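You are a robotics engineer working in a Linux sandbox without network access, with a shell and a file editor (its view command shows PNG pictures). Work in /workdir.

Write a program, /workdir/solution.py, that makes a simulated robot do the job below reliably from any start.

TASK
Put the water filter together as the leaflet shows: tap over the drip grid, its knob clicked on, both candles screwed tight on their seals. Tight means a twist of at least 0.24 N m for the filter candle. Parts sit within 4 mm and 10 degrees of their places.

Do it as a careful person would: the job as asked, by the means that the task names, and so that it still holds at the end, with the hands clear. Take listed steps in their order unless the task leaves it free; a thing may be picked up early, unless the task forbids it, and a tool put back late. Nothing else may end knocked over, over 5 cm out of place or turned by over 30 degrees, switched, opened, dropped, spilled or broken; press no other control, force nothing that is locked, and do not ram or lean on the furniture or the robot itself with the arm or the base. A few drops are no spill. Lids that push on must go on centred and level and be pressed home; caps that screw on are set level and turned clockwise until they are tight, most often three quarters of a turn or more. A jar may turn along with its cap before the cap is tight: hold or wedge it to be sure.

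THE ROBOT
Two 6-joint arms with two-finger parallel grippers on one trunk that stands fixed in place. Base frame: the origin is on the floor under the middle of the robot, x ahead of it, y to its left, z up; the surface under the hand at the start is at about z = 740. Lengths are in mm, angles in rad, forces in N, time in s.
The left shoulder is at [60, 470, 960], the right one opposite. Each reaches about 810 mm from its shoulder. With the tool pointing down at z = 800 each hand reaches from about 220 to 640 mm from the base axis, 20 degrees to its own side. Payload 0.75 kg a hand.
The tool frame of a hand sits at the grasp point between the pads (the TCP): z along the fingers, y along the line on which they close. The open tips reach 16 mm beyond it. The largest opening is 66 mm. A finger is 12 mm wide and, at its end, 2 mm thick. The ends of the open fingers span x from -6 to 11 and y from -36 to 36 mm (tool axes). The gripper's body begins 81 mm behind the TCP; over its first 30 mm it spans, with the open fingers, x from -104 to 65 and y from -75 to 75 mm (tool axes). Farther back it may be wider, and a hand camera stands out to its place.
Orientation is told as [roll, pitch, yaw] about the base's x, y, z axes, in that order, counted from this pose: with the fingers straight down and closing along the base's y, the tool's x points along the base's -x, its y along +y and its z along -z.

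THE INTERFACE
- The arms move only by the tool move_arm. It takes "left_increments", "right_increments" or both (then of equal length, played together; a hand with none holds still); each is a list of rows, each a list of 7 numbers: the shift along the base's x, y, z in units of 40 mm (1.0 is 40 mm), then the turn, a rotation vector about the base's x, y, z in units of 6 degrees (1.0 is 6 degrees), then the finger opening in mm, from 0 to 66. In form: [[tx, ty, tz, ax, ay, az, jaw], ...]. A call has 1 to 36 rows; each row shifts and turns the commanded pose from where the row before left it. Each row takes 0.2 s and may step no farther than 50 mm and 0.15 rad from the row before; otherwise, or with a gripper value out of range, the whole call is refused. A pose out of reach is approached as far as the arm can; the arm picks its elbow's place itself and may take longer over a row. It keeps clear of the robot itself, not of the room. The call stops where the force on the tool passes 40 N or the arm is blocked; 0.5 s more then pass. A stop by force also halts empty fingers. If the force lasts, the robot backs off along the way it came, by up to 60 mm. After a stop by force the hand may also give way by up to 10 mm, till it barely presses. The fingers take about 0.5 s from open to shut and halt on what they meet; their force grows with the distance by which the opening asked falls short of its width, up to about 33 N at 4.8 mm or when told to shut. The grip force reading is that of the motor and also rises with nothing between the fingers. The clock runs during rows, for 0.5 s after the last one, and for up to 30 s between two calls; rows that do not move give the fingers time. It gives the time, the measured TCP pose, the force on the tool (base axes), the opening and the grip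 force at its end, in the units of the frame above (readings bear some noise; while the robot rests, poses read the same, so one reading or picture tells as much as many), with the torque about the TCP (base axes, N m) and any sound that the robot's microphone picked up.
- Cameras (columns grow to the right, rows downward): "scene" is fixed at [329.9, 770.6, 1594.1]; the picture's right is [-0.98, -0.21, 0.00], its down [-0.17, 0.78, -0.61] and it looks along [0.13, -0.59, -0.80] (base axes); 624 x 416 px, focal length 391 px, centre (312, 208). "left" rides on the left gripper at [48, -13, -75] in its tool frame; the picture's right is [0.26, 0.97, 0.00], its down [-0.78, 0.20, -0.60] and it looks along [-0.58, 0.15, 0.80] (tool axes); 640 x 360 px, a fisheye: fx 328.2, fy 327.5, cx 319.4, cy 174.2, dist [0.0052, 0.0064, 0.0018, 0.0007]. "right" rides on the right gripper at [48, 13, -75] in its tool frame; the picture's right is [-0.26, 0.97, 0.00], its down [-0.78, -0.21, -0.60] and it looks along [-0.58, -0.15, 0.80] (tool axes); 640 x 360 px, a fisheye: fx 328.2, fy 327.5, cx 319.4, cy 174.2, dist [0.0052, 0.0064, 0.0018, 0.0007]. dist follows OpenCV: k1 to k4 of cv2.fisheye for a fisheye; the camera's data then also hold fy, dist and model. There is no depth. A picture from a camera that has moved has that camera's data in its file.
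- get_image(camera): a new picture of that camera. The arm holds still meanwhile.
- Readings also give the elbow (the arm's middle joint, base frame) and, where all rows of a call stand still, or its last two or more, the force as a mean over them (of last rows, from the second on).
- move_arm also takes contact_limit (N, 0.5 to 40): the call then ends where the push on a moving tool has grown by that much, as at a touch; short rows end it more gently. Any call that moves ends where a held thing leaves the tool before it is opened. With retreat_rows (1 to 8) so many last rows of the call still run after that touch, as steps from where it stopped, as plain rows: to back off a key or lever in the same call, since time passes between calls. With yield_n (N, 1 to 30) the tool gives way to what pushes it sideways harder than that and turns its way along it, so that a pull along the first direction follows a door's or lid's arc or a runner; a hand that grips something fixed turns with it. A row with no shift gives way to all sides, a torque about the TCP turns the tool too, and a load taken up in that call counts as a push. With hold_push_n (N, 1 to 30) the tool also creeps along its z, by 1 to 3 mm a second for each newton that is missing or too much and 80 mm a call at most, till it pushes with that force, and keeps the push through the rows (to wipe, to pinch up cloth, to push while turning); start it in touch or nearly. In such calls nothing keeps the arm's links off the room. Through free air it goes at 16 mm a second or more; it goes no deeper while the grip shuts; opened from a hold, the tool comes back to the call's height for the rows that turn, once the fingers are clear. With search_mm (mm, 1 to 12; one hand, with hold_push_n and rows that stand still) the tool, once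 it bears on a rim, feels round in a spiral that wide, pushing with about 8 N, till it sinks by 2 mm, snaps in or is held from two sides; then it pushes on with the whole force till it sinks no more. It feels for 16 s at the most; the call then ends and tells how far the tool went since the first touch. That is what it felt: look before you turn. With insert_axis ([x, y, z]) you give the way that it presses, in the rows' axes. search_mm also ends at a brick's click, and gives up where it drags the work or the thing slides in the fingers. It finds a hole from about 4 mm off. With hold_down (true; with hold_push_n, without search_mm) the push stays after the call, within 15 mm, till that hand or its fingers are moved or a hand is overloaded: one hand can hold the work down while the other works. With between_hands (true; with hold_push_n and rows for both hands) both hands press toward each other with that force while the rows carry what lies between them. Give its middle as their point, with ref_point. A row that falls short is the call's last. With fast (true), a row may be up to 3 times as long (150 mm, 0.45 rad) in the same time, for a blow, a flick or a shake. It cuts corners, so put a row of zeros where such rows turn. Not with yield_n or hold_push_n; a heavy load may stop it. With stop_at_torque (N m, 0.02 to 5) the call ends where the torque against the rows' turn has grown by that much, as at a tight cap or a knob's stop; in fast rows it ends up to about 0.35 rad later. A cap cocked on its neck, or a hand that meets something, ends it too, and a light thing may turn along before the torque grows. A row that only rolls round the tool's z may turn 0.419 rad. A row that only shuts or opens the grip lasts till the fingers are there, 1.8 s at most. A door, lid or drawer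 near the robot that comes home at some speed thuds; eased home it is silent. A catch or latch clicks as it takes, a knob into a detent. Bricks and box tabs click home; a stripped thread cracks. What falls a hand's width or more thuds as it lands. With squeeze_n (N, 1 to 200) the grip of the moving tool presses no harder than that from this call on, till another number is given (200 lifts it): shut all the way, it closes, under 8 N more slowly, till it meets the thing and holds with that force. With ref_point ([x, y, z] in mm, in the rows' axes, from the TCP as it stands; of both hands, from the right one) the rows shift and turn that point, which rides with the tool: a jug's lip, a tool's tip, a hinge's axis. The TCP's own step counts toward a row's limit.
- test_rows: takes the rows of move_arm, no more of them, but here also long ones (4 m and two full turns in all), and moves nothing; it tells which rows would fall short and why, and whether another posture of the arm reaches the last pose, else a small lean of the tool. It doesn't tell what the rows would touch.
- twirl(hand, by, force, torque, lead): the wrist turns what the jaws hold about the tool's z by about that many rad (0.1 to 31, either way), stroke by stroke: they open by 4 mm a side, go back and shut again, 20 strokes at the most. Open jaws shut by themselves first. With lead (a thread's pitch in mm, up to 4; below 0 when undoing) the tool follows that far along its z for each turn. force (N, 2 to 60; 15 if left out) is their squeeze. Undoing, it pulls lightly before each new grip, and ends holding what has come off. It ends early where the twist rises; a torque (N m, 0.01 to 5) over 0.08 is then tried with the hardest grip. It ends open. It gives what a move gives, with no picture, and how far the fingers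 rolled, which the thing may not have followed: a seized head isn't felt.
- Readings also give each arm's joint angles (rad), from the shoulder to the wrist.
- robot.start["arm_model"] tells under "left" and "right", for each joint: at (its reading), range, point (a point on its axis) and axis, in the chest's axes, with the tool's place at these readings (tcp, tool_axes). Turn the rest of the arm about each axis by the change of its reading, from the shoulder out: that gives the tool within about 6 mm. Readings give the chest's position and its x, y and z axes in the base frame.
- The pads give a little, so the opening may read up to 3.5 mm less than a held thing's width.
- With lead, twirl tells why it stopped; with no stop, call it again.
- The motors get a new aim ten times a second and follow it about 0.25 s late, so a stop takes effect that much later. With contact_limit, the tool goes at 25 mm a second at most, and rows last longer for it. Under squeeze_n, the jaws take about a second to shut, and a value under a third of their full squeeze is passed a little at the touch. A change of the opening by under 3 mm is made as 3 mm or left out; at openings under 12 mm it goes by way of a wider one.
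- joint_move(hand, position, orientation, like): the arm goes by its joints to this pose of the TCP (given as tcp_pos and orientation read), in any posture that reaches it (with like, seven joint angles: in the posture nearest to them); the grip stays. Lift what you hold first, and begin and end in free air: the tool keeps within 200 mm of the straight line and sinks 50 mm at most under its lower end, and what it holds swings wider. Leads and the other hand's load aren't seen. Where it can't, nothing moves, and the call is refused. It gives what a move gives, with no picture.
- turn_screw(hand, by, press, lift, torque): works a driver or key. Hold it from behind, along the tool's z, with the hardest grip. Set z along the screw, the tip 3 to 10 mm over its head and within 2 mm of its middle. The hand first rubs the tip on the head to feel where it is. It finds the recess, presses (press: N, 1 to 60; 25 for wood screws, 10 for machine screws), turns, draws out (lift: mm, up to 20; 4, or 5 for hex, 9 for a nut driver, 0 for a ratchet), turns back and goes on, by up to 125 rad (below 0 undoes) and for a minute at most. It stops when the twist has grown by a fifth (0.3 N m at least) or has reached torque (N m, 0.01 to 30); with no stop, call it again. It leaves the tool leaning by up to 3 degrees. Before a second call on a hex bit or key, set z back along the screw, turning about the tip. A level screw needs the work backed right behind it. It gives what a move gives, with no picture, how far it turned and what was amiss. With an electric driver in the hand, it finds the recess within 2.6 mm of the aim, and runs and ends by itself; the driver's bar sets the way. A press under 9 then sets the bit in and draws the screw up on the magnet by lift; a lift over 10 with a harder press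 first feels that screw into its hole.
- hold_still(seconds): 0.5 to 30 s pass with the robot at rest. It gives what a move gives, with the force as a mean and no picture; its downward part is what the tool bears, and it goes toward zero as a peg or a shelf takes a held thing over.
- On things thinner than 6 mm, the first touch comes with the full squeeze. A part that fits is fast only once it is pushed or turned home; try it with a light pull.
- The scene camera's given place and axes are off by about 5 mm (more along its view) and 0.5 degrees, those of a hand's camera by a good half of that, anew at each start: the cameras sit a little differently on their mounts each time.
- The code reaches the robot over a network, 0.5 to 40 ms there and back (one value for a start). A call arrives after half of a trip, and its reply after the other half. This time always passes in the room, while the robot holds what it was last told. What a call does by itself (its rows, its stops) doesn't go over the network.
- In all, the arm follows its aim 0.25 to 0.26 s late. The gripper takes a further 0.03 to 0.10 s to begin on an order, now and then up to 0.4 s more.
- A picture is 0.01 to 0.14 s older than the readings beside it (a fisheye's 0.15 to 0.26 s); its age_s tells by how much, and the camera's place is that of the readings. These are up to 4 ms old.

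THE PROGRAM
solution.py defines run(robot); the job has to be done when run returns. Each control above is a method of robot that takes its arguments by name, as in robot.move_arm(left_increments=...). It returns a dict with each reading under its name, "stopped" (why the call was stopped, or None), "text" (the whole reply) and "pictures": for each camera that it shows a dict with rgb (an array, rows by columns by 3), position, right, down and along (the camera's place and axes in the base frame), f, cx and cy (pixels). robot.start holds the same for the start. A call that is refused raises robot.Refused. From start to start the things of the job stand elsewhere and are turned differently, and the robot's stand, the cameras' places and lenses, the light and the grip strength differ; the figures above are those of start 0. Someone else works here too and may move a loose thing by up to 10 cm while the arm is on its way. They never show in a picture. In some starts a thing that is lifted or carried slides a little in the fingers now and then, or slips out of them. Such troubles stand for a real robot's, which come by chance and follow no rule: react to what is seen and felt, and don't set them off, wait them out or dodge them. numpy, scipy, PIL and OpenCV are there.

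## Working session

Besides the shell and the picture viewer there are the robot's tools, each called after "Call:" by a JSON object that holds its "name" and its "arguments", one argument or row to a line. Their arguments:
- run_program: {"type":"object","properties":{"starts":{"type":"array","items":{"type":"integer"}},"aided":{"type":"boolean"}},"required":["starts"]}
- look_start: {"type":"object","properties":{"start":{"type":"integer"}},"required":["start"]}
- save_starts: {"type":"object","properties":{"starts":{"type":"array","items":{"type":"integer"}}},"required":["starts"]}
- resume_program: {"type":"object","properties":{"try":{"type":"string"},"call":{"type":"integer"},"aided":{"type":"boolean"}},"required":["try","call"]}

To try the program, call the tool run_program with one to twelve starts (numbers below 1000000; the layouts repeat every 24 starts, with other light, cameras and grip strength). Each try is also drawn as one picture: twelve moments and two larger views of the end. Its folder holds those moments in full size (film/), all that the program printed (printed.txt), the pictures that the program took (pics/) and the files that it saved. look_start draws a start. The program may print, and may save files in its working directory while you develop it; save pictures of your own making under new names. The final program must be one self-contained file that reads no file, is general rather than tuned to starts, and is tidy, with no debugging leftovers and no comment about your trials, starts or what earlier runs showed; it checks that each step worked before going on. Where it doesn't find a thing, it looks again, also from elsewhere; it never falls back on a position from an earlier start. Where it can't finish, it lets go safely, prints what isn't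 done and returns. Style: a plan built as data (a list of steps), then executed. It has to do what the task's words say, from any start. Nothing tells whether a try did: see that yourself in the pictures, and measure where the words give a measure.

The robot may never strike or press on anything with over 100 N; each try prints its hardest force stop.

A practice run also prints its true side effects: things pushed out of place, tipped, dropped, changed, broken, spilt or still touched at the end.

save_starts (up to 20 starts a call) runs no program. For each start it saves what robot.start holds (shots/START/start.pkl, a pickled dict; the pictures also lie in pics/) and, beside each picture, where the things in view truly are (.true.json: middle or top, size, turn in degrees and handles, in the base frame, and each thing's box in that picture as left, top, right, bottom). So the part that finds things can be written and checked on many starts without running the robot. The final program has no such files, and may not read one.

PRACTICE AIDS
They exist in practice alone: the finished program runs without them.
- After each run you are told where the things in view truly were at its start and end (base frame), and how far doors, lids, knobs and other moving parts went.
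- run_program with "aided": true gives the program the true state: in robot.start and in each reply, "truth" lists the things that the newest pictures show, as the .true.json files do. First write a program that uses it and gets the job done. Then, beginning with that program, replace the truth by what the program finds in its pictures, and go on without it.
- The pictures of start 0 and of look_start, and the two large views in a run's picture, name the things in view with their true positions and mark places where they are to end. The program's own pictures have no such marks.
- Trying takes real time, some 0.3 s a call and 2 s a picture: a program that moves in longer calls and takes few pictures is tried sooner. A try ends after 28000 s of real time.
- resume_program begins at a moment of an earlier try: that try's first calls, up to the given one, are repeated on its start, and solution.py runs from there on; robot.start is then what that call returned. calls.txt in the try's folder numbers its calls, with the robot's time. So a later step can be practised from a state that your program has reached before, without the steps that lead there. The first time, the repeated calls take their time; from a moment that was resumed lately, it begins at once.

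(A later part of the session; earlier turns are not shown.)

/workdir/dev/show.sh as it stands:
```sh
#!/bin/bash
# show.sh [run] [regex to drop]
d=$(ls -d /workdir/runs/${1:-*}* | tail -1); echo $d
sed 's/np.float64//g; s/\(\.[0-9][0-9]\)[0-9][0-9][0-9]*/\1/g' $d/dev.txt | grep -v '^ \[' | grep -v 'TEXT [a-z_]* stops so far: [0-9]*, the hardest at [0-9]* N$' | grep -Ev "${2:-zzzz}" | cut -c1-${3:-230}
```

```bash
cd /workdir; dev/show.sh 022_start9 'zzz' 250 | grep -B9 -A12 'PRINT Trouble' | cut -c1-250 | head -75;  dev/show.sh 022_start7 'zzz' 250 | grep -B5 -A16 'PRINT Trouble' | cut -c1-250
```

```text
 226 #40    TRUE drip grid [498.0, 74.0, 755.0] 124.0 0 [746.0, 764.0]
 226 #40 === STATE 40 before step 2
 226 #40 STEP 2 draw the stand within reach of both hands clock 
 228 #41   look15 s [-1.  -0.5  1.6] [ 1. -0.  0.] tap tank:141/0.59 m0.9 e-0.1,-3.7,-0.0; stand:87/0.64 m0.3 e-1.3,-2.9,0.1; cage:26/0.78 m0.6 e-1.7,-2.8,0.1; knob:13/0.74 m0.5 e-1.1,-2.6,-0.0; grid:9/0.62 m0.2 e-1.7,-2.1,-0.0
 228 #41 SEEK []
 238 #42   mv l 18 [ 330  469 1009] err [-0.5  1.6  1. ] [ -5 -10   6  -1  -7  -9] F [-2  0  2] w 65.9  
 240 #43 PICK lid Grasp(hand='right', bearing=5.23, side=1, lean=0)
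 246 #44   mv r 13 [ 440 -245  825] err [1.5 0.7 0.5] [-2  2 -6  3  2  0] F [7 4 0] w 46.0  
 248 #45   look16 right [ 1.4 -0.7 -1.7] [ 3. -1. -1.] lid:121/0.04 m0.0 e34.1,-46.4,0.0; candle tank:42/0.76 m1.0 e-3.2,-3.1,-0.0; stand:16/0.78 m0.7 e-1.9,-3.2,0.2; seal 1:12/0.78 m4.9 e-2.7,-2.8,0.0
 248 #45 PRINT Trouble in 'draw the stand within reach of both hands': the lid is not where it was
 248 #45 EMPTY_HANDS
 254 #47   mv r 9 [ 441 -244  897] err [-0.7 -0.7 -2.6] [ 0  2  6  0 -6 -3] F [ 2  0 -3] w 56.0  
 259 #48   mv r 13 [ 331 -464 1011] err [-1.2 -0.8  0.2] [ 2 -3  2 -6  3  3] F [ 2 -2  1] w 56.0  
 262 #50   look17 s [0.2 0.2 0.1] [-0.  0.  0.] 
 262 #50 SEEK ['lid']
 266 #51   mv r 10 [ 301 -293 1000] err [ 0.1  0.9 -0.1] [ 1  4 -3  2  2  4] F [3 2 3] w 65.9  
 269 #52   look18 right [-0.9  1.7  1. ] [ 0.  0. -2.] candle tank:223/0.51 m0.8 e-2.5,-3.4,-0.0; stand:214/0.66 m0.2 e-1.7,-3.3,0.2; candle 1:53/0.70 m0.8 e-1.8,-2.6,-0.1; seal 1:29/0.81 m0.6 e-3.0,-2.2,0.0; grid:25/0.73 m0.5 e-2.0,-2.6,-0.0; cartri
 271 #53   look19 s [-0.2 -0.  -0.3] [ 0. -0. -0.] 
 272 #53 SEARCH 2 1s ['lid'] lid 0.79 [ 397. -205.] 0.00
 275 #53 PICK lid Grasp(hand='right', bearing=5.23, side=1, lean=0)
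 280 #54   mv r 11 [ 401 -201  826] err [ 1.1 -0.1  1.1] [-2 -1 -4  1  3 -4] F [0 0 0] w 46.0  
 283 #55   look20 right [-0.6 -0.4 -0.9] [-0. -3.  0.] seal 1:29/0.84 m0.5 e-3.0,-2.8,0.0; stand:24/0.83 m0.0 e-1.7,-3.3,0.1
--
1406 #308   mv r 3 [333  43 772] err [-0.6  0.7  2.3] [ 1 -7  6  1 -3 -2] F [-3 -5 -1] w 51.7  
1407 #309   mv r 3 [333  44 760] err [0.2 0.1 2.6] [  0 -10  11  -2  -6  -6] F [1 0 0] w 51.7  
1409 #310   mv r 1 [333  43 760] err [0.4 1.3 0.3] [ 1  2 -5 -1 -2 -1] F [ 8 15 -1] w 51.7  
1410 #311   mv r 1 [333  43 760] err [-0.5 -1.1 -0.7] [ 0 -1  4 -2  1 -1] F [ -8 -17  -1] w 51.7  
1411 #312   mv r 1 [333  43 760] err [0.7 1.3 3. ] [  0   0 -11  -1   7  -1] F [ 6 11  1] w 51.7  
1419 #314   mv r 4 [333  45 789] err [ -1.9  -5.2 -12.5] [-1 15 13 -1 -2  1] F [ 3  7 -6] w 31.2  
1421 #315   look83 right [ 0. -0.  0.] [-0. -0. -0.] seal 2*:147/0.60 m1.2 e-2.4,-1.8,0.3 t1.1/1
1444 #316    TEXT move_arm stopped in row 36 (right hand): the held thing left the tool; the commanded pose is now the measured one
1444 #316   mv r 38 [ 385 -164 1024] err [-1.1 -0.7 17.9] [  0   5 -68   1  72  -6] F [3 4 4] w 18.4  stopped in row 36 (right hand): the held thing left the tool; the commanded pose is now the measured one
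1444 #316 PRINT Trouble in 'put a seal on the second stud': the right hand was stopped (stopped in row 36 (right hand): the held thing left the tool; the commanded pose is now the measured one)
1444 #316 EMPTY_HANDS
1445 #317    TEXT move_arm stopped in row 1 (right hand): the held thing left the tool; the commanded pose is now the measured one
1447 #318   mv r 9 [ 384 -166 1112] err [ 0.5 -0.2 -6.4] [-1  8 10  1  0  3] F [6 5 2] w 28.9  
1454 #319   mv r 14 [ 334 -465 1011] err [ 0.6  0.2 -0.5] [-3  3 -1  4 -1 -2] F [ 7 -1  5] w 28.9  
1457 #321   look84 s [0.  0.  0.1] [0. 0. 0.] candle tank:107/0.54 m0.1 e-1.0,-2.3,0.6; dish:55/0.40 m0.1 e-1.5,-1.9,0.2; seal 1:14/0.80 m0.1 e-2.1,-3.4,0.3; cartridge:12/0.15 m0.1 e-2.0,-2.4,0.2
1457 #321 SEEK ['seal 2']
1463 #322   mv r 12 [ 249 -217 1000] err [1.2 0.5 0.5] [-1  1 -3 -2 -1  2] F [ 0  0 -1] w 65.7  
1466 #323   look85 right [ 0.4  0.3 -0.3] [-0.  0. -1.] dish:366/0.50 m0.3 e-1.8,-1.9,0.2; stand:249/0.47 m0.6 e-3.1,-2.3,0.6; cartridge:71/0.11 m0.3 e-2.3,-2.4,0.2; seal 1:51/0.73 m0.4 e-2.3,-3.2,0.3; grid:52/0.74 m0.9 e-3.2,-2.5,0.4; candle tank:49
1469 #324   look86 s [0. 0. 0.] [ 0.  0. -0.] candle tank:102/0.53 m0.1 e-1.3,-2.2,0.6; dish:55/0.39 m0.0 e-1.9,-2.0,0.2; seal 1:15/0.71 m0.0 e-2.4,-3.2,0.3; cartridge:12/0.18 m0.0 e-2.4,-2.4,0.2
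1470 #324 SEARCH 2 1s ['seal'] 
1476 #325   mv r 12 [ 333 -465 1011] err [-0.9 -0.1  0.1] [ 2 -1  0 -3  4  2] F [4 0 2] w 65.7  
1481 #327   mv l 10 [252 304 995] err [-1.4  1.  -0.1] [  4 -10   9  -4  -5   4] F [-6  5 -5] w 65.9  
--
1732 #382 SEARCH 7 1s ['seal'] 
1751 #384   mv r 31 [ 591 -196 1023] err [ 2.5 -1.  -6.4] [ -3  16 -10  -2   3   1] F [13  5  1] w 65.7  
1754 #385   look119 right [-0.5  0.2  0.8] [-1. -1.  1.] stand:99/0.58 m0.0 e-2.8,-2.4,0.7; tap tank:31/0.36 m0.1 e-2.1,-2.9,0.4; dish:30/0.78 m0.0 e-2.0,-2.2,0.2
1757 #386   look120 s [-0.  0.  0.] [ 0. -0. -0.] candle tank:107/0.51 m0.0 e-1.5,-2.3,0.4; dish:55/0.40 m0.0 e-1.9,-2.2,0.2; seal 1:15/0.76 m0.0 e-2.2,-3.0,0.1; cartridge:12/0.15 m0.0 e-2.5,-2.8,0.1
1758 #386 SEARCH 7 2s ['seal'] 
1769 #387   mv r 13 [ 335 -298 1017] err [-0.3 -0.8  2.4] [ 0 -9  1 -3 -1  4] F [-4 -2 -3] w 65.7  
1771 #388   look121 right [0.2 0.  0.4] [ 1. -2. -0.] 
1774 #389   look122 s [-0. -0. -0.] [ 0. -0.  0.] candle tank:102/0.52 m0.0 e-1.5,-2.3,0.4; dish:55/0.44 m0.0 e-2.0,-2.2,0.2; seal 1:15/0.80 m0.0 e-2.2,-3.0,0.1; cartridge:12/0.18 m0.0 e-2.5,-2.8,0.1
1776 #389 SEARCH 7 2s ['seal'] 
1776 #389 PRINT Trouble in 'put a seal on the second stud': the seal 2 cannot be found
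1776 #389 EMPTY_HANDS
1784 #391   mv r 9 [ 335 -298 1090] err [-0.  -0.2  4.6] [ 2 -6 -9 -5  4  2] F [2 0 0] w 65.7  
1790 #392   mv r 11 [ 333 -465 1011] err [-0.7  1.7 -0. ] [ 3 -1  1  4  1  1] F [-1  0 -1] w 65.7  
1792 #394   look123 s [-0. -0.  0.] [ 0. -0. -0.] candle tank:107/0.52 m0.0 e-1.5,-2.3,0.4; dish:55/0.42 m0.0 e-2.0,-2.2,0.2; seal 1:15/0.80 m0.0 e-2.3,-3.0,0.1; cartridge:12/0.16 m0.0 e-2.5,-2.8,0.1
1792 #394 SEEK ['seal 2']
1798 #395   mv l 10 [252 304 995] err [ 0.1  0.7 -0. ] [-2 -2  2 -1 -1 -5] F [-5  4 -5] w 65.9  
1801 #396   look124 left [-0.   0.1 -0.1] [ 1.  0. -0.] stand:76/0.63 m0.0 e-2.8,-2.4,0.7; dish:33/0.62 m0.0 e-1.9,-2.2,0.1; tap tank:13/0.41 m0.1 e-2.1,-3.0,0.4
1803 #397   look125 s [ 0.  0. -0.] [-0.  0. -0.] candle tank:66/0.48 m0.0 e-1.5,-2.3,0.4; dish:10/0.35 m0.0 e-1.9,-2.2,0.1
1804 #397 SEARCH 2 1s ['seal'] 
1811 #398   mv l 12 [488 403 996] err [0.6 1.2 1.2] [-2  1 -6 -2  5  1] F [ 0  0 -1] w 65.9  
1813 #399   look126 left [0. 0. 0.] [0. 0. 0.] 
1815 #400   look127 s [-0.  0. -0.] [-0. -0. -0.] candle tank:103/0.51 m0.0 e-1.5,-2.3,0.4; dish:32/0.43 m0.0 e-1.9,-2.2,0.2
--
2048 #450 SEARCH 7 1s ['seal'] 
2058 #452   mv r 31 [ 591 -196 1023] err [ 0.2 -1.7 -3.2] [-2  0  9 -2 -4 -2] F [5 2 0] w 65.7  
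2061 #453   look156 right [-0.1 -0.   1. ] [-0. -2. -0.] stand:98/0.58 m0.0 e-2.8,-2.5,0.8; tap tank:33/0.35 m0.0 e-2.1,-3.1,0.4; dish:31/0.74 m0.0 e-2.0,-2.3,0.1
2063 #454   look157 s [-0. -0.  0.] [ 0. -0.  0.] candle tank:107/0.51 m0.0 e-1.6,-2.4,0.3; dish:58/0.41 m0.0 e-2.0,-2.3,0.1; seal 1:15/0.74 m0.0 e-2.2,-3.0,0.1; cartridge:12/0.19 m0.0 e-2.5,-3.0,0.1
2065 #454 SEARCH 7 2s ['seal'] 
2071 #455   mv r 13 [ 335 -298 1017] err [2.3 0.7 2.9] [ -1   1 -11   0   2   3] F [3 0 0] w 65.7  
1067 #253 INSERT cartridge
1073 #254   mv r 14 [ 334 -460 1010] err [ 0.7 -0.6  1.9] [-3 -3 -4  1  1 -3] F [-4 -2 -5] w 66.0  
1074 #255 PICK cartridge Grasp(hand='left', bearing=3.92, side=1, lean=0.65)
1078 #256   mv l 15 [643 502 838] err [1.7 0.5 1.3] [ -1   3 -12  -6   7  -1] F [12  3  0] w 66.0  
1081 #257   look65 left [ 0.7 -0.   1.7] [ 1. -4. -0.] cartridge:101/0.27 m1.8 e3.3,-11.3,-0.1
1081 #257 PRINT Trouble in 'hang the cartridge in the dish': the cartridge is not where it was
1081 #257 EMPTY_HANDS
1087 #259   mv l 9 [644 501 910] err [-2.1 -0.  -5.8] [ 0  4  9 -1 -4  3] F [ 1  2 -3] w 66.0  
1091 #260   mv l 14 [ 325  476 1010] err [-0.1 -0.4  1.7] [-2 -5 -1  4  1 -6] F [4 2 3] w 66.0  
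1094 #262   look66 s [ 0.  -0.  -0.1] [0. 0. 0.] dish:24/0.55 m0.0 e-1.1,-9.5,0.3
1094 #262 SEEK []
1094 #262 INSERT cartridge
1094 #262 PICK cartridge Grasp(hand='left', bearing=3.92, side=1, lean=0.65)
1101 #263   mv l 15 [643 504 838] err [0.7 0.5 1.7] [-1 -1 -4 -1  3 -6] F [5 2 1] w 66.0  
1104 #264   look67 left [1.  0.1 2.5] [-0. -6.  0.] cartridge:102/0.44 m1.4 e4.6,-11.7,-0.2
1106 #265   mv l 4 [643 503 814] err [-0.9 -0.3 -0.5] [ 1  0  0 -6  3  5] F [-9 -3  1] w 66.0  
1108 #266   mv l 3 [643 504 801] err [ 0.1  1.5 -0.3] [-2  1 -1 -4 -1  6] F [-3  0 -1] w 66.0  
1110 #267   mv l 1 [643 504 801] err [-0.3  0.1 -0.8] [ 1  0  1 -5 -4  4] F [-6 -2 -1] w 66.0  
1116 #269   mv l 4 [643 503 823] err [ 0.6 -0.2 -6. ] [ 1 15 -7  2 -3 -1] F [15  4 -4] w 52.8  
1118 #270   look68 left [ 0. -0.  0.] [0. 0. 0.] cartridge*:147/0.62 m1.6 e2.4,-10.9,-1.5
1139 #272   mv l 50 [ 373 -118 1011] err [-2.6  1.   6.1] [  2 -13   5   4   4  -2] F [-12  23  -9] w 52.8  
1142 #273   look69 left [-1.  -0.8 -2. ] [ 2.  2. -2.] dish:166/0.22 m0.2 e-1.1,-9.3,0.5; cartridge*:148/0.57 m0.2 e-2.1,-8.9,0.9
```

```bash
cd /workdir && wc -l src/*.py dev/*.py && cat src/a_geom.py src/b_shapes.py
```

```text
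    87 src/a_geom.py
    77 src/b_shapes.py
   269 src/c_vision.py
   153 src/d_arm.py
   285 src/e_world.py
   163 src/f_find.py
   233 src/g_plan.py
   174 src/g_room.py
   143 src/h_moves.py
   185 src/i_skills.py
   273 src/j_job.py
    33 dev/arm.py
    63 dev/ba.py
    25 dev/base.py
    41 dev/calib.py
     8 dev/cl.py
    22 dev/col.py
     3 dev/common.py
    26 dev/ctl.py
    31 dev/ctl2.py
    37 dev/ctl3.py
    17 dev/e1.py
    29 dev/e2.py
    20 dev/e3.py
    26 dev/e4.py
    17 dev/e5.py
    11 dev/errm.py
    33 dev/errm2.py
    11 dev/errm3.py
    19 dev/errm4.py
    39 dev/errm5.py
    53 dev/fake.py
    47 dev/fing.py
    11 dev/fitall.py
    81 dev/harness.py
    32 dev/kin.py
     9 dev/look.py
    17 dev/ov.py
     2 dev/r.py
    11 dev/rect.py
    23 dev/t.py
    25 dev/t2.py
    12 dev/t3.py
    19 dev/t4.py
    13 dev/t5.py
     7 dev/t6.py
     9 dev/t7.py
    10 dev/t8.py
    11 dev/tab.py
    18 dev/top.py
    26 dev/util.py
    44 dev/x1.py
    40 dev/x2.py
    24 dev/x3.py
    13 dev/yaw.py
    10 dev/zoom.py
  3120 total
"""Assembles the gravity water filter in the order of its leaflet, with two arms and three cameras."""
from collections import namedtuple
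from itertools import product

import cv2
import numpy as np
from scipy.linalg import block_diag
from scipy.optimize import linear_sum_assignment
from scipy.spatial import cKDTree
from scipy.spatial.transform import Rotation

UP = np.array([0.0, 0.0, 1.0])
TABLE = 740.0


# ---------------------------------------------------------------- poses

def turn(w):
    return Rotation.from_rotvec(w).as_matrix()


def turn_of(R):
    return Rotation.from_matrix(R).as_rotvec()


def about_y(a):
    c, s = np.cos(a), np.sin(a)
    return np.array([[c, 0, s], [0, 1, 0], [-s, 0, c]])


def about_z(a):
    c, s = np.cos(a), np.sin(a)
    return np.array([[c, -s, 0], [s, c, 0], [0, 0, 1]])


def wrap(a):
    return (a + np.pi) % (2 * np.pi) - np.pi


def unit(v):
    return v / (np.linalg.norm(v, axis=-1, keepdims=True) + 1e-12)


def bearing(v):
    return float(np.arctan2(v[1], v[0]))


def level(a):
    return np.array([np.cos(a), np.sin(a), 0.0])


class Pose:
    """A rigid frame: origin p (mm) and axes R (columns)."""

    def __init__(self, p=(0, 0, 0), R=None):
        self.p = np.array(p, float)
        self.R = np.eye(3) if R is None else np.array(R, float)

    def __matmul__(self, other):
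        return Pose(self.p + self.R @ other.p, self.R @ other.R)

    def inv(self):
        return Pose(-self.R.T @ self.p, self.R.T)

    def out(self, points):
        return np.asarray(points, float) @ self.R.T + self.p

    def into(self, points):
        return (np.asarray(points, float) - self.p) @ self.R

    def moved(self, shift, w=(0, 0, 0)):
        return Pose(self.p + shift, turn(w) @ self.R)

    def up(self, height):
        return Pose(self.p + height * UP, self.R)

    def to(self, other):
        """Shift and rotation vector that lead from this pose to the other."""
        return np.r_[other.p - self.p, turn_of(other.R @ self.R.T)]

    @property
    def yaw(self):
        return bearing(self.R[:, 0])

    @property
    def tilt(self):
        return float(np.arccos(np.clip(self.R[2, 2], -1, 1)))


# ---------------------------------------------------------------- the parts' shapes

BLUE, WHITE, GREY, BLACK = (45, 80, 140), (195, 190, 180), (140, 143, 148), (36, 36, 36)
RED, ORANGE, WOOD, ICE, GLASS = (160, 38, 32), (175, 62, 35), (175, 145, 98), (135, 155, 168), (195, 195, 188)

# A solid of revolution. Its profile lists (radius, height, shows as a crease) from the top outward and down.
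Solid = namedtuple("Solid", "colour profile at clear", defaults=((0.0, 0.0), False))

TAP, STUD = 128.3, 42.0
STUD_PROFILE = [(0, 41.4, 0), (4.6, 41.4, 0), (7.3, 36, 0), (7.3, 11, 1), (0, 11, 0)]

# A part's frame has its origin in the middle of its foot, and x towards its tray, tap or stud.
SHAPES = {
    "stand": [
        Solid(BLUE, [(0, 59, 0), (91, 59, 1), (91, 70, 1), (94, 70, 1), (94, 1, 1), (0, 1, 0)]),
        Solid(BLUE, [(0, 4.2, 0), (31.3, 4.2, 1), (31.3, 14.2, 1), (34.6, 14.2, 1), (34.6, 1, 1), (0, 1, 0)], (TAP, 0))],
    "grid": [Solid(GREY, [(0, 17, 0), (29.8, 17, 1), (29.8, 1, 1), (0, 1, 0)])],
    "tap tank": [
        Solid(ICE, [(85, 113, 1), (85, 117, 1), (88.4, 117, 1), (88.4, 113, 1), (85, 113, 0)]),
        Solid(WHITE, [(0, 57.5, 0), (3.6, 57.5, 0), (5, 55, 0), (5, 47.2, 0), (12, 47.2, 1), (12, 23.5, 1),
                      (6, 23.5, 0), (6, 6, 1), (0, 6, 0)], (TAP, 0)),
        Solid(WHITE, [(0, 33.2, 0), (3, 33.2, 0), (4.4, 30.6, 0), (4.4, 18, 0), (0, 18, 0)]),
        Solid(ICE, [(0, 4, 0), (85, 4, 0), (85, 113, 0), (88, 113, 0), (88, 0, 0), (0, 0, 0)], clear=True)],
    "knob": [Solid(RED, [(0, 16, 0), (13, 16, 1), (13, 1, 1), (0, 1, 0)])],
    "cage": [Solid(WHITE, [(0, 66.8, 0), (6.9, 66.8, 1), (6.9, 32.6, 0), (29, 32.6, 1), (29, 1, 1), (0, 1, 0)])],
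    "dish": [Solid(BLUE, [(24.3, 0.5, 1), (24.3, 15.8, 1), (28, 15.8, 1), (28, 12.3, 0), (82.6, 12.3, 1), (82.6, 31.2, 1),
                          (89.6, 31.2, 1), (89.6, 7.6, 1), (82.2, 7.6, 0), (82.2, 0.5, 0), (24.3, 0.5, 0)])],
    "cartridge": [Solid(BLACK, [(0, 49, 0), (26.8, 49, 1), (26.8, 43.8, 1), (22.7, 43.8, 0), (22.7, 1, 0), (0, 1, 0)])],
    "candle tank": [
        Solid(GLASS, [(85, 91.3, 1), (85, 95, 1), (88.6, 95, 1), (88.6, 91.3, 1), (85, 91.3, 0)]),
        Solid(BLUE, STUD_PROFILE, (STUD, 0)),
        Solid(BLUE, STUD_PROFILE, (-STUD, 0)),
        Solid(GLASS, [(0, 11, 0), (85, 11, 0), (85, 91, 0), (88, 91, 0), (88, 0, 0), (0, 0, 0)], clear=True)],
    "seal": [Solid(ORANGE, [(8.7, 0.5, 1), (8.7, 9, 1), (16.9, 9, 1), (16.9, 0.5, 1), (8.7, 0.5, 0)])],
    "candle": [
        Solid(WHITE, [(0, 71.1, 0), (14, 71.1, 0), (18, 68.9, 0), (21.2, 65.4, 0), (24.6, 60.2, 0), (24.6, 9.7, 0),
                      (0, 9.7, 0)]),
        Solid(BLUE, [(24.6, 9.7, 1), (27, 9.7, 0), (27, 1, 1), (0, 1, 0)])],
    "lid": [Solid(BLUE, [(0, 44.8, 0), (14, 44.8, 1), (14, 19.3, 1), (88, 13.2, 0), (89.9, 11.6, 0), (89.9, 9.8, 1),
                         (83.9, 9.8, 0), (83.9, 1, 0), (0, 1, 0)])],
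}
RADIUS = {kind: max(c[0] for s in shape for c in s.profile) for kind, shape in SHAPES.items()}
EXTENT = {kind: max(abs(s.at[0]) + c[0] for s in shape for c in s.profile) for kind, shape in SHAPES.items()}
HEIGHT = {kind: max(c[1] for s in shape for c in s.profile) for kind, shape in SHAPES.items()}


def kind_of(part):
    return part.rstrip(" 12")


def hull_points(kind):
    """Points that stake out a part's surface."""
    points = []
    for solid in SHAPES[kind]:
        rz = np.array(solid.profile, float)[:, :2]
        for a, b in zip(rz, rz[1:]):
            for r, z in np.linspace(a, b, int(np.linalg.norm(b - a) / 30) + 1, endpoint=False):
                t = np.linspace(0, 2 * np.pi, int(r / 3) + 1, endpoint=False)
                points.append(np.column_stack([solid.at[0] + r * np.cos(t), solid.at[1] + r * np.sin(t), z + 0 * t]))
    points = np.vstack(points)
    return points[np.unique(np.round(points / 9), axis=0, return_index=True)[1]]


def distance_to(kind, points):
    """Signed distance from points in a part's frame to its surface."""
    best = np.full(len(points), np.inf)
    for solid in SHAPES[kind]:
        a = np.array(solid.profile, float)[:, :2]
        run = np.roll(a, -1, 0) - a
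        d = np.column_stack([np.hypot(*(points[:, :2] - solid.at).T) + 1e-6, points[:, 2]])[:, None] - a
        t = np.clip((d * run).sum(2) / ((run * run).sum(1) + 1e-9), 0, 1)
        crossed = ((d[..., 1] < 0) != (d[..., 1] < run[:, 1])) & (d[..., 0] < d[..., 1] * run[:, 0] / (run[:, 1] + 1e-9))
        gap = np.linalg.norm(d - t[..., None] * run, axis=2).min(1)
        best = np.minimum(best, np.where(crossed.sum(1) % 2, -gap, gap))
    return best
```

```bash
cd /workdir && cat src/c_vision.py src/d_arm.py
```

```text
# ---------------------------------------------------------------- pictures

class View:
    """A picture with its lens and the pose of its camera (x right, y down, z along the view)."""

    def __init__(self, picture):
        self.rgb = cv2.GaussianBlur(np.asarray(picture["rgb"], np.float32), (0, 0), 0.6)
        self.f = np.array([picture["f"], picture.get("fy", picture["f"])], float)
        self.centre = np.array([picture["cx"], picture["cy"]], float) - 0.5
        self.dist = np.array(picture["dist"], float) if picture.get("model") == "fisheye" else None
        axes = np.column_stack([picture["right"], picture["down"], picture["along"]])
        self.pose = Pose(picture["position"], Rotation.from_matrix(axes).as_matrix())
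        self.free, self.camera = np.ones(self.rgb.shape[:2], np.uint8), None

    def lens(self, q):
        """Pixels of points that are given in the camera's frame."""
        if self.dist is None:
            return q[..., :2] / np.maximum(q[..., 2:], 1.0) * self.f + self.centre
        r = np.hypot(q[..., 0], q[..., 1]) + 1e-9
        t = np.arctan2(r, q[..., 2])
        k, u = self.dist, t * t
        bent = t * (1 + u * (k[0] + u * (k[1] + u * (k[2] + u * k[3]))))
        return q[..., :2] * (bent / r)[..., None] * self.f + self.centre

    def pixels(self, points):
        return self.lens(self.pose.into(points))

    def sample(self, image, uv, outside=None):
        """Values of an image at the pixels uv (rows by columns by 2)."""
        uv = np.clip(uv, -50, 5000).astype(np.float32)
        if outside is None:
            return cv2.remap(image, uv, None, cv2.INTER_LINEAR, borderMode=cv2.BORDER_REPLICATE)
        return cv2.remap(image, uv, None, cv2.INTER_NEAREST, borderMode=cv2.BORDER_CONSTANT, borderValue=outside)

    def open_at(self, uv):
        """Whether these pixels lie in the picture and clear of the robot."""
        return self.sample(self.free, uv[None], 0)[0] > 0 if len(uv) else np.zeros(0, bool)


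def outline(shape, eye, pitch):
    """Creases and contours of a shape as seen from eye, about one sample for each pitch (rad) of the view.

    A row holds point, tangent, a direction across the edge, solid, profile corner, and the face seen on either side.
    """
    rows = []
    for k, solid in enumerate(shape):
        if solid.clear:
            continue
        rz = np.array(solid.profile, float)[:, :2]
        run = np.diff(rz, axis=0)
        normal = unit(np.column_stack([-run[:, 1], run[:, 0]]))
        base = np.array([*solid.at, 0.0])
        e = eye - base
        far, side = np.hypot(e[0], e[1]), bearing(e)
        closed = np.allclose(rz[0], rz[-1])
        for i, (r, z) in enumerate(rz[:-1]):
            step = pitch * np.hypot(far, e[2] - z)
            if r > 0:
                a = np.linspace(0, 2 * np.pi, int(np.clip(2 * np.pi * r / step, 8, 160)), endpoint=False) + 0.1
                c, s = np.cos(a), np.sin(a)
                before, after = normal[i - 1] if i or closed else normal[i], normal[i]
                facing = np.array([n[0] * (far * np.cos(a - side) - r) + n[1] * (e[2] - z) > 0 for n in (before, after)])
                convex = before[0] * after[1] - before[1] * after[0] < 0
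                keep = (facing[0] != facing[1]) & convex | facing.all(0) & bool(solid.profile[i][2])
                contour = facing[0] != facing[1]
                along = np.where(facing[1][:, None], -unit(run[i]), unit(run[i - 1]))
                inner = np.where(facing[1], after[1], before[1])
                rows.append(np.column_stack([
                    base[0] + r * c, base[1] + r * s, z + 0 * c, -s, c, 0 * c,
                    along[:, 0] * c, along[:, 0] * s, along[:, 1],
                    k + 0 * c, i + 0 * c, inner, np.where(contour, np.nan, before[1])])[keep])
            n, length = normal[i], np.linalg.norm(run[i])
            cos = (r - n[1] / n[0] * (e[2] - z)) / max(far, 1e-6) if n[0] > 0.3 else 2
            if abs(cos) < 1 and length > 2.5:
                m = int(np.clip(length / step, 1, 16))
                t = np.tile((np.arange(m) + 0.5) / m, 2)
                a = side + np.repeat([-1, 1], m) * np.arccos(cos)
                c, s, d = np.cos(a), np.sin(a), run[i] / length
                rr = r + t * run[i, 0]
                rows.append(np.column_stack([
                    base[0] + rr * c, base[1] + rr * s, z + t * run[i, 1], d[0] * c, d[0] * s, d[1] + 0 * c,
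                    n[0] * c, n[0] * s, n[1] + 0 * c, k + 0 * c, i + t, n[1] + 0 * c, np.nan * c]))
    return np.vstack(rows)


def cast(shape, eye, rays, beyond):
    """Where rays from eye first meet the shape after the given distances: distance, and colour there."""
    best, colour = np.full(len(rays), np.inf), np.zeros((len(rays), 3))
    for solid in shape:
        rz = np.array(solid.profile, float)[:, :2]
        e = eye - np.array([*solid.at, 0.0])
        middle = np.array([0, 0, rz[:, 1].mean()]) - e
        ball = np.hypot(rz[:, 0], rz[:, 1] - rz[:, 1].mean()).max()
        near = np.flatnonzero(middle @ middle - (rays @ middle) ** 2 < ball * ball)
        if solid.clear or not len(near):
            continue
        d = rays[near]
        dd, ed, ee = (d[:, :2] ** 2).sum(1)[:, None], (d[:, :2] @ e[:2])[:, None], e[:2] @ e[:2]
        r0, z0, (dr, dz) = rz[:-1, 0], rz[:-1, 1], np.diff(rz, axis=0).T
        flat = np.abs(dz) < 1e-6
        slope = np.where(flat, 0, dr / np.where(flat, 1, dz))
        u, v = r0 + slope * (e[2] - z0), slope * d[:, 2:]
        a, b, c = dd - v * v + 1e-12, ed - u * v, ee - u * u
        root = np.sqrt(np.maximum(b * b - a * c, 0))
        for sign in (-1, 1):
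            t = np.where(flat, (z0 - e[2]) / (d[:, 2:] + 1e-12), (-b + sign * root) / a)
            r = np.sqrt(np.maximum(ee + t * (2 * ed + t * dd), 0))
            s = np.where(flat, (r - r0) / (dr + 1e-12), (e[2] + t * d[:, 2:] - z0) / (dz + 1e-12))
            t = np.where((flat | (root > 0)) & (s >= 0) & (s <= 1) & (t > beyond[near, None]), t, np.inf).min(1)
            nearer = near[t < best[near]]
            best[near] = np.minimum(best[near], t)
            colour[nearer] = solid.colour
    return best, colour


Edges = namedtuple("Edges", "points uv normal inside outside source")


def edges_of(view, bodies, index, pitch=0.013):
    """The visible edge samples of bodies[index], with the colours to expect on either side of them."""
    shape, pose = bodies[index]
    eye = view.pose.p
    o = outline(shape, pose.into(eye), pitch)
    o = o[view.open_at(view.pixels(pose.out(o[:, :3])))]
    points = pose.out(o[:, :3])
    depth = np.linalg.norm(points - eye, axis=1)
    rays = (points - eye) / depth[:, None]
    uv = view.pixels(points)
    tangent = unit(view.pixels(pose.out(o[:, :3] + 0.1 * o[:, 3:6])) - uv)
    normal = np.column_stack([-tangent[:, 1], tangent[:, 0]])
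    normal *= np.where(((view.pixels(pose.out(o[:, :3] + 0.1 * o[:, 6:9])) - uv) * normal).sum(1) < 0, -1, 1)[:, None]
    seen, back, behind = np.ones(len(o), bool), np.full(len(o), np.inf), np.tile(np.array(WOOD, float), (len(o), 1))
    for other, place in bodies if len(o) else ():
        start, ways = place.into(eye), rays @ place.R
        if (np.linalg.norm(np.cross(ways, start - 50 * UP), axis=1) > 175).all():
            continue
        seen &= cast(other, start, ways, 0 * depth)[0] > depth - 1.5
        t, colour = cast(other, start, ways, depth + 1.5)
        behind[t < back], back = colour[t < back], np.minimum(back, t)
    own = np.array([solid.colour for solid in shape], float)[o[:, 9].astype(int)]
    crease = np.isfinite(o[:, 12])
    inside = own * (0.7 + 0.3 * o[:, 11:12])
    outside = np.where(crease[:, None], own * (0.7 + 0.3 * np.nan_to_num(o[:, 12:13])), behind)
    return Edges(*(a[seen] for a in (o[:, :3], uv, normal, inside, outside, o[:, 9:11])))


def responses(view, e, span):
    """How well each place within span pixels across an edge sample looks like that edge, and the gradient there."""
    t = np.arange(-span - 2, span + 3)
    line = e.uv[:, None] + t[None, :, None] * e.normal[:, None]
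    aside = e.normal[:, None, ::-1] * [-1.5, 1.5]
    p = sum(view.sample(view.rgb, line + k * aside) for k in (-1, 0, 1)) / 3
    gradient = np.linalg.norm(p[:, 3:-1] - p[:, 1:-3], axis=2)
    strength = (gradient / (p[:, 2:-2].mean(2) + 25)) ** 2
    log = np.log(p + 10)
    seen, want = log[:, 4:] - log[:, :-4], (np.log(e.outside + 10) - np.log(e.inside + 10))[:, None]
    light, want_light = seen.mean(2), want.mean(2)
    hue, want_hue = seen - light[..., None], want - want_light[..., None]
    size = (want_hue ** 2).sum(2)
    agree = np.where(size > 0.02, np.clip((hue * want_hue).sum(2) / (0.25 * size + 1e-9), 0.02, 1),
                     np.exp(-(hue ** 2).sum(2) / 0.1))
    agree *= np.where((np.abs(want_light) > np.where(size > 0.02, 0.6, 0.15)) & (light * want_light < 0), 0.25, 1)
    free = view.sample(view.free, line[:, 2:-2], 0)
    return strength / (strength + 0.08 ** 2) * agree * free, gradient


def peaks(view, e, span, count=3):
    """The best candidates for each edge sample: offsets along its normal (pixels) and their strengths."""
    score, g = responses(view, e, span)
    a, b, c = g[:, :-2], g[:, 1:-1], g[:, 2:]
    score = np.where((b > a) & (b >= c), score[:, 1:-1], 0)
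    offset = np.arange(1 - span, span) + np.clip(0.5 * (a - c) / (a - 2 * b + c - 1e-6), -0.5, 0.5)
    best = np.argsort(-score, axis=1)[:, :count]
    return np.take_along_axis(offset, best, 1), np.take_along_axis(score, best, 1)


def likeliest(offsets, strengths, shift, sigma):
    """For edge samples now shifted so far: the residual towards their candidates, and its weight (0 to 1)."""
    r = offsets - shift[..., None]
    w = strengths * np.exp(-0.5 * (r / sigma) ** 2)
    total = w.sum(-1)
    return (w * r).sum(-1) / (total + 1e-9), total / (total + 0.15)


def twist_jacobian(view, q, normal):
    """How far points q (camera frame) move along their image normals for a shift and a turn in that frame."""
    uv = view.lens(q)
    g = np.column_stack([((view.lens(q + 0.01 * d) - uv) * normal).sum(1) / 0.01 for d in np.eye(3)])
    return np.hstack([g, np.cross(q, g)])


# ---------------------------------------------------------------- the hands in a picture

# Edges of one finger (ends, where to sample, which side is dark), and convex pieces of it; y counts from its pad.
FINGER_EDGES = [((8.41, -0.06, 16), (-1.31, -0.06, 16), np.linspace(0.25, 0.75, 4), 1),
                ((-1.31, -0.06, 16), (-20.93, 5.38, -38), np.linspace(0.06, 0.9, 24), 1),
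                ((8.41, 2.29, 16), (19.27, 25.46, -38), np.linspace(0.06, 0.85, 24), -1)]
FINGER_HULLS = [
    [(8.4, 0, 16), (-1.3, 0, 16), (8.4, 2.3, 16), (-21, 5.4, -38), (19.3, 5.4, -38), (19.3, 25.5, -38)],
    [(-21, 5.4, -38), (19, 5.4, -38), (19, 25.5, -38), (-35, 9, -76), (18, 9, -76), (18, 33, -76)],
    [(15.5 + 10.5 * np.cos(a), y, -50 + 10.5 * np.sin(a)) for a in np.arange(12) * np.pi / 6 for y in (6, 31)]]
PALM_HULLS = [[(x, y, z) for x in (-45, 65) for y in (-75, 75) for z in (-81, -135)],
              [(x, y, z) for x in (-115, -40) for y in (-35, 35) for z in (-75, -150)]]


def nominal_mount(side):
    along, right = np.array([-0.577, 0.153 * side, 0.802]), np.array([0.2565 * side, 0.9666, 0])
    axes = np.column_stack([right, np.cross(along, right), along])
    return Pose([48, -13 * side, -75], Rotation.from_matrix(axes).as_matrix())


def on_fingers(points, opening):
    """Points of one finger, on both fingers in the tool's frame."""
    return [(np.array(points, float) + [0, opening / 2, 0]) * [1, side, 1] for side in (-1, 1)]


def finger_hulls(opening):
    return [hull for piece in FINGER_HULLS for hull in on_fingers(piece, opening)]


def limb_hull(a, b, radius):
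    u = unit(np.cross(b - a, [0.3, 0.9, 0.1]))
    v = np.cross(unit(b - a), u)
    return np.array([end + radius * (np.cos(t) * u + np.sin(t) * v) for end in (a, b) for t in np.arange(8) * np.pi / 4])


def blank_out(view, hulls, margin):
    """Marks the picture as not free wherever these convex bodies cover it."""
    mask = np.ones_like(view.free)
    for hull in hulls:
        corners = view.pose.into(hull)
        if corners[:, 2].max() < 2:
            continue
        corners[:, 2] = np.maximum(corners[:, 2], 1.0)
        ring = corners[cv2.convexHull((corners[:, :2] / corners[:, 2:]).astype(np.float32), returnPoints=False)[:, 0]]
        dense = np.vstack([np.linspace(a, b, 8) for a, b in zip(unit(ring), unit(np.roll(ring, -1, 0)))]) * 1000
        cv2.fillPoly(mask, [np.round(np.clip(view.lens(dense), -9000, 9000)).astype(np.int32)], 0)
    view.free &= cv2.erode(mask, cv2.getStructuringElement(cv2.MORPH_ELLIPSE, (2 * margin + 1,) * 2))


def fit_mount(view, mount, opening):
    """The pose of a hand's camera in its tool frame, from the outlines of the dark fingers."""
    points, tangents = [], []
    for a, b, where, dark in FINGER_EDGES:
        for side, (p, q) in zip((-1, 1), on_fingers([a, b], opening)):
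            points.append(p + where[:, None] * (q - p))
            tangents.append(np.tile(unit(q - p) * side * dark, (len(where), 1)))
    points, tangents, nominal = np.vstack(points), np.vstack(tangents), mount
    prior = np.diag(1 / np.array([2.5, 2.5, 2.5, 0.0035, 0.0035, 0.0035]) ** 2)
    for span in (22, 16, 8, 4, 3):
        uv = view.lens(mount.into(points))
        along = unit(view.lens(mount.into(points + 0.1 * tangents)) - uv)
        normal = np.column_stack([-along[:, 1], along[:, 0]])
        line = uv[:, None] + np.arange(-span - 2, span + 3)[None, :, None] * normal[:, None]
        light = sum(view.sample(view.rgb, line + k * along[:, None]) for k in (-2, 0, 2)).mean(2) / 3
        rise = light[:, 2:] - light[:, :-2]
        i = rise[:, 1:-1].argmax(1) + 1
        a, b, c = (rise[np.arange(len(i)), i + k] for k in (-1, 0, 1))
        found = uv + normal * (i - span - 1 + np.clip(0.5 * (a - c) / (a - 2 * b + c - 1e-9), -1, 1))[:, None]
        clear = (b > 12) & view.open_at(uv + 8 * normal) & view.open_at(uv - 8 * normal)
        for k in range(6):
            q, scale = mount.into(points), max(0.3, span / 4 / (k + 1))
            r, J = ((view.lens(q) - found) * normal).sum(1), -twist_jacobian(view, q, normal)
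            w, off = clear / (scale ** 2 + r * r), nominal.inv() @ mount
            d = -np.linalg.solve(J.T @ (J * w[:, None]) + prior, J.T @ (w * r) + prior @ np.r_[off.p, turn_of(off.R)])
            mount = mount @ Pose(d[:3], turn(d[3:]))
    return mount, float((clear & (np.abs(r) < 0.8)).mean())


# ---------------------------------------------------------------- the arms

SIDES = {"left": 1.0, "right": -1.0}
UPPER, FORE, TOOL, BEND = 305.94, 300.0, 199.7, 0.1974
LOWEST = np.array([-2.9, -1.7, 0.42, -2.2, 0.3, -2.95])
HIGHEST = np.array([2.9, 1.19, 2.9, 2.2, 2.16, 2.95])
DOWN = np.diag([-1.0, 1.0, -1.0])
STIFFNESS = np.array([90.0, 140.0, 260.0, 40.0, 40.0, 13.0]) * 1000
FRICTION = np.array([3.0, 18.0, 9.0, 3.0, 3.5, 3.5]) / 1000
NOT_WORTH_MOVING = np.array([0.6, 1.2, 0.9, 1.8, 1.8, 2.5]) / 1000

Chain = namedtuple("Chain", "tool jacobian shoulder elbow wrist")


def shoulder_of(hand):
    return np.array([60.0, 470.0 * SIDES[hand], 960.0])


def chain(hand, q):
    s, shoulder = -SIDES[hand], shoulder_of(hand)
    waist = about_z(s * q[0])
    elbow = shoulder + UPPER * waist @ about_y(q[1] + BEND)[:, 2]
    fore = waist @ about_y(q[1] + q[2]) @ about_z(s * q[3])
    wrist = elbow + FORE * fore[:, 2]
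    R = fore @ about_y(q[4]) @ about_z(s * q[5])
    p = wrist + TOOL * R[:, 2]
    axes = np.array([s * UP, waist[:, 1], waist[:, 1], s * fore[:, 2], fore[:, 1], s * R[:, 2]])
    levers = p - np.array([shoulder, shoulder, elbow, wrist, wrist, wrist])
    return Chain(Pose(p, R), np.vstack([np.cross(axes, levers).T, axes.T]), shoulder, elbow, wrist)


def joints_for(hand, tool):
    """Joint angles for a tool pose; where it is too far, those of the stretched arm."""
    s, w = -SIDES[hand], tool.p - TOOL * tool.R[:, 2] - shoulder_of(hand)
    bend = np.arccos(np.clip((w @ w - UPPER ** 2 - FORE ** 2) / (2 * UPPER * FORE), -1, 1))
    rise = np.arctan2(np.hypot(w[0], w[1]), w[2]) - np.arctan2(FORE * np.sin(bend), UPPER + FORE * np.cos(bend))
    M = (about_z(bearing(w)) @ about_y(rise + bend)).T @ tool.R
    return np.array([s * bearing(w), rise - BEND, bend + BEND, s * np.arctan2(M[1, 2], M[0, 2]),
                     np.arccos(np.clip(M[2, 2], -1, 1)), s * np.arctan2(M[2, 1], -M[2, 0])])


def within_range(q):
    return bool(((q > LOWEST) & (q < HIGHEST)).all())


def tool_axes(heading, lean=0.0):
    """Fingers down, then tipped by lean towards the heading; they close across that heading."""
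    return about_z(heading) @ about_y(-lean) @ DOWN


def gravity_levers(q):
    return np.array([0, np.sin(q[1] + BEND), np.sin(q[1] + q[2]), 0, np.sin(q[1] + q[2] + q[4]), 0])


def sag(q):
    """How far each joint rests beyond its command under the arm's own weight."""
    g = gravity_levers(q)
    return np.array([0, 0.017 * g[1] + 0.013 * g[2], 0.007 * g[2], 0, 0.003 * g[4], 0])


class Arm:
    """One arm in the terms of its own readings. It leads each joint's command by its sag and friction."""

    def __init__(self, robot, hand):
        self.robot, self.hand = robot, hand
        self.q, self.sense, self.travelled = None, np.zeros(6), 0.0
        self.lead = np.array([-FRICTION, FRICTION])
        self.jaw, self.load, self.heard = 66.0, np.zeros(6), ""
        self.read(robot.start)
        self.guess_aim()

    def read(self, reply):
        get = lambda key: np.array(reply[f"{self.hand}_{key}"], float)
        self.width, self.force, self.torque = float(get("width")), get("wrist_force"), get("wrist_torque")
        self.heard += str(reply.get("heard") or "")
        self.reading = Pose(get("tcp_pos"), Rotation.from_euler("xyz", get("orientation")).as_matrix() @ DOWN)
        self.stand_at(self.reading, np.delete(get("joint angles"), 2))

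    def stand_at(self, reading, q):
        c = chain(self.hand, q)
        scale = np.array([10, 10, 10, 1000, 1000, 1000])
        A = np.vstack([c.jacobian * scale[:, None], 700 * np.eye(6)])
        q = q + np.linalg.lstsq(A, np.r_[c.tool.to(reading) * scale, np.zeros(6)], rcond=None)[0]
        if self.q is not None:
            self.sense = np.clip(self.sense + (q - self.q) / 0.002, -1, 1)
            self.travelled += np.abs(q - self.q).max()
        self.q = q

    def guess_aim(self):
        self.aim = chain(self.hand, self.q - sag(self.q)).tool

    def reset(self, q):
        """Goes to these joint angles by a move that sets the command outright."""
        aim = chain(self.hand, q).tool
        angles = Rotation.from_matrix(aim.R @ DOWN).as_euler("xyz")
        self.read(self.robot.joint_move(hand=self.hand, position=aim.p.tolist(), orientation=angles.tolist(),
                                        like=np.insert(q, 2, 0).tolist()))
        self.aim, self.lead = aim, np.array([-FRICTION, FRICTION])

    def send(self, aims, jaws=None, **options):
        rows = []
        for aim, self.jaw in zip(aims, jaws or [self.jaw] * len(aims)):
            d = self.aim.to(aim)
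            n = int(max(np.linalg.norm(d[:3]) / 49, np.linalg.norm(d[3:]) / 0.148)) + 1
            rows += [np.r_[d[:3] / n / 40, np.degrees(d[3:]) / n / 6, self.jaw].tolist()] * n
            self.aim = aim
        for i in range(0, len(rows), 36):
            reply = self.robot.move_arm(**{f"{self.hand}_increments": rows[i:i + 36]}, **options)
            self.read(reply)
            if reply["stopped"] or any("out of reach" in key for key in reply):
                self.guess_aim()
                break
        return reply

    def follow(self, path, wrench=None, learn=0.0):
        """Runs through these joint angles, a row for each; with a wrench the tool then keeps pushing with it."""
        at, sense, aims = self.q.copy(), np.zeros(6), []
        give = lambda q, w: chain(self.hand, q).jacobian.T @ w / STIFFNESS
        lead = lambda s: self.lead.mean(0) + s * (self.lead[1] - self.lead[0]) / 2
        aim = lambda q, s, w=0: chain(self.hand, q - sag(q) + lead(s) + give(q, self.load + w)).tool
        for q in path:
            moving = np.abs(q - at) > NOT_WORTH_MOVING
            sense, at = np.where(moving, np.sign(q - at), sense), np.where(moving, q, at)
            aims += [aim(at, sense)] if aims else [aim(self.q, 0.7 * sense), aim(at, sense)]
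        if wrench is None:
            aims += [aims[-1], aim(at, 0)]
        else:
            aims += [aim(at, sense, share * np.array(wrench)) for share in (0.25, 0.5, 0.75, 1, 1)]
        reply = self.send(aims)
        if not reply["stopped"]:
            miss = np.clip(at - self.q, -0.012, 0.012) * learn * np.abs(sense)
            self.lead += miss * np.where(sense == np.array([[-1], [1]]), 1.0, 0.6)
        return reply

    def roll(self, angle):
        """Turns the tool about its own axis, by the last joint alone."""
        n = int(abs(angle) / 0.41) + 1
        row = np.r_[0, 0, 0, self.aim.R[:, 2] * np.degrees(angle) / n / 6, self.jaw].tolist()
        reply = self.robot.move_arm(**{f"{self.hand}_increments": [row] * n})
        self.read(reply)
        self.aim = self.aim @ Pose(R=about_z(angle))
        return reply

    def grip(self, opening, **options):
        self.jaw = float(opening)
        return self.send([self.aim] * 4, **options)

    def relax(self, opening):
        """Takes the strain off the joints, then opens the fingers."""
        rest = chain(self.hand, self.q - sag(self.q) + self.lead.mean(0)).tool
        return self.send([rest] * 6, jaws=[self.jaw] * 2 + [opening] * 4)
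```

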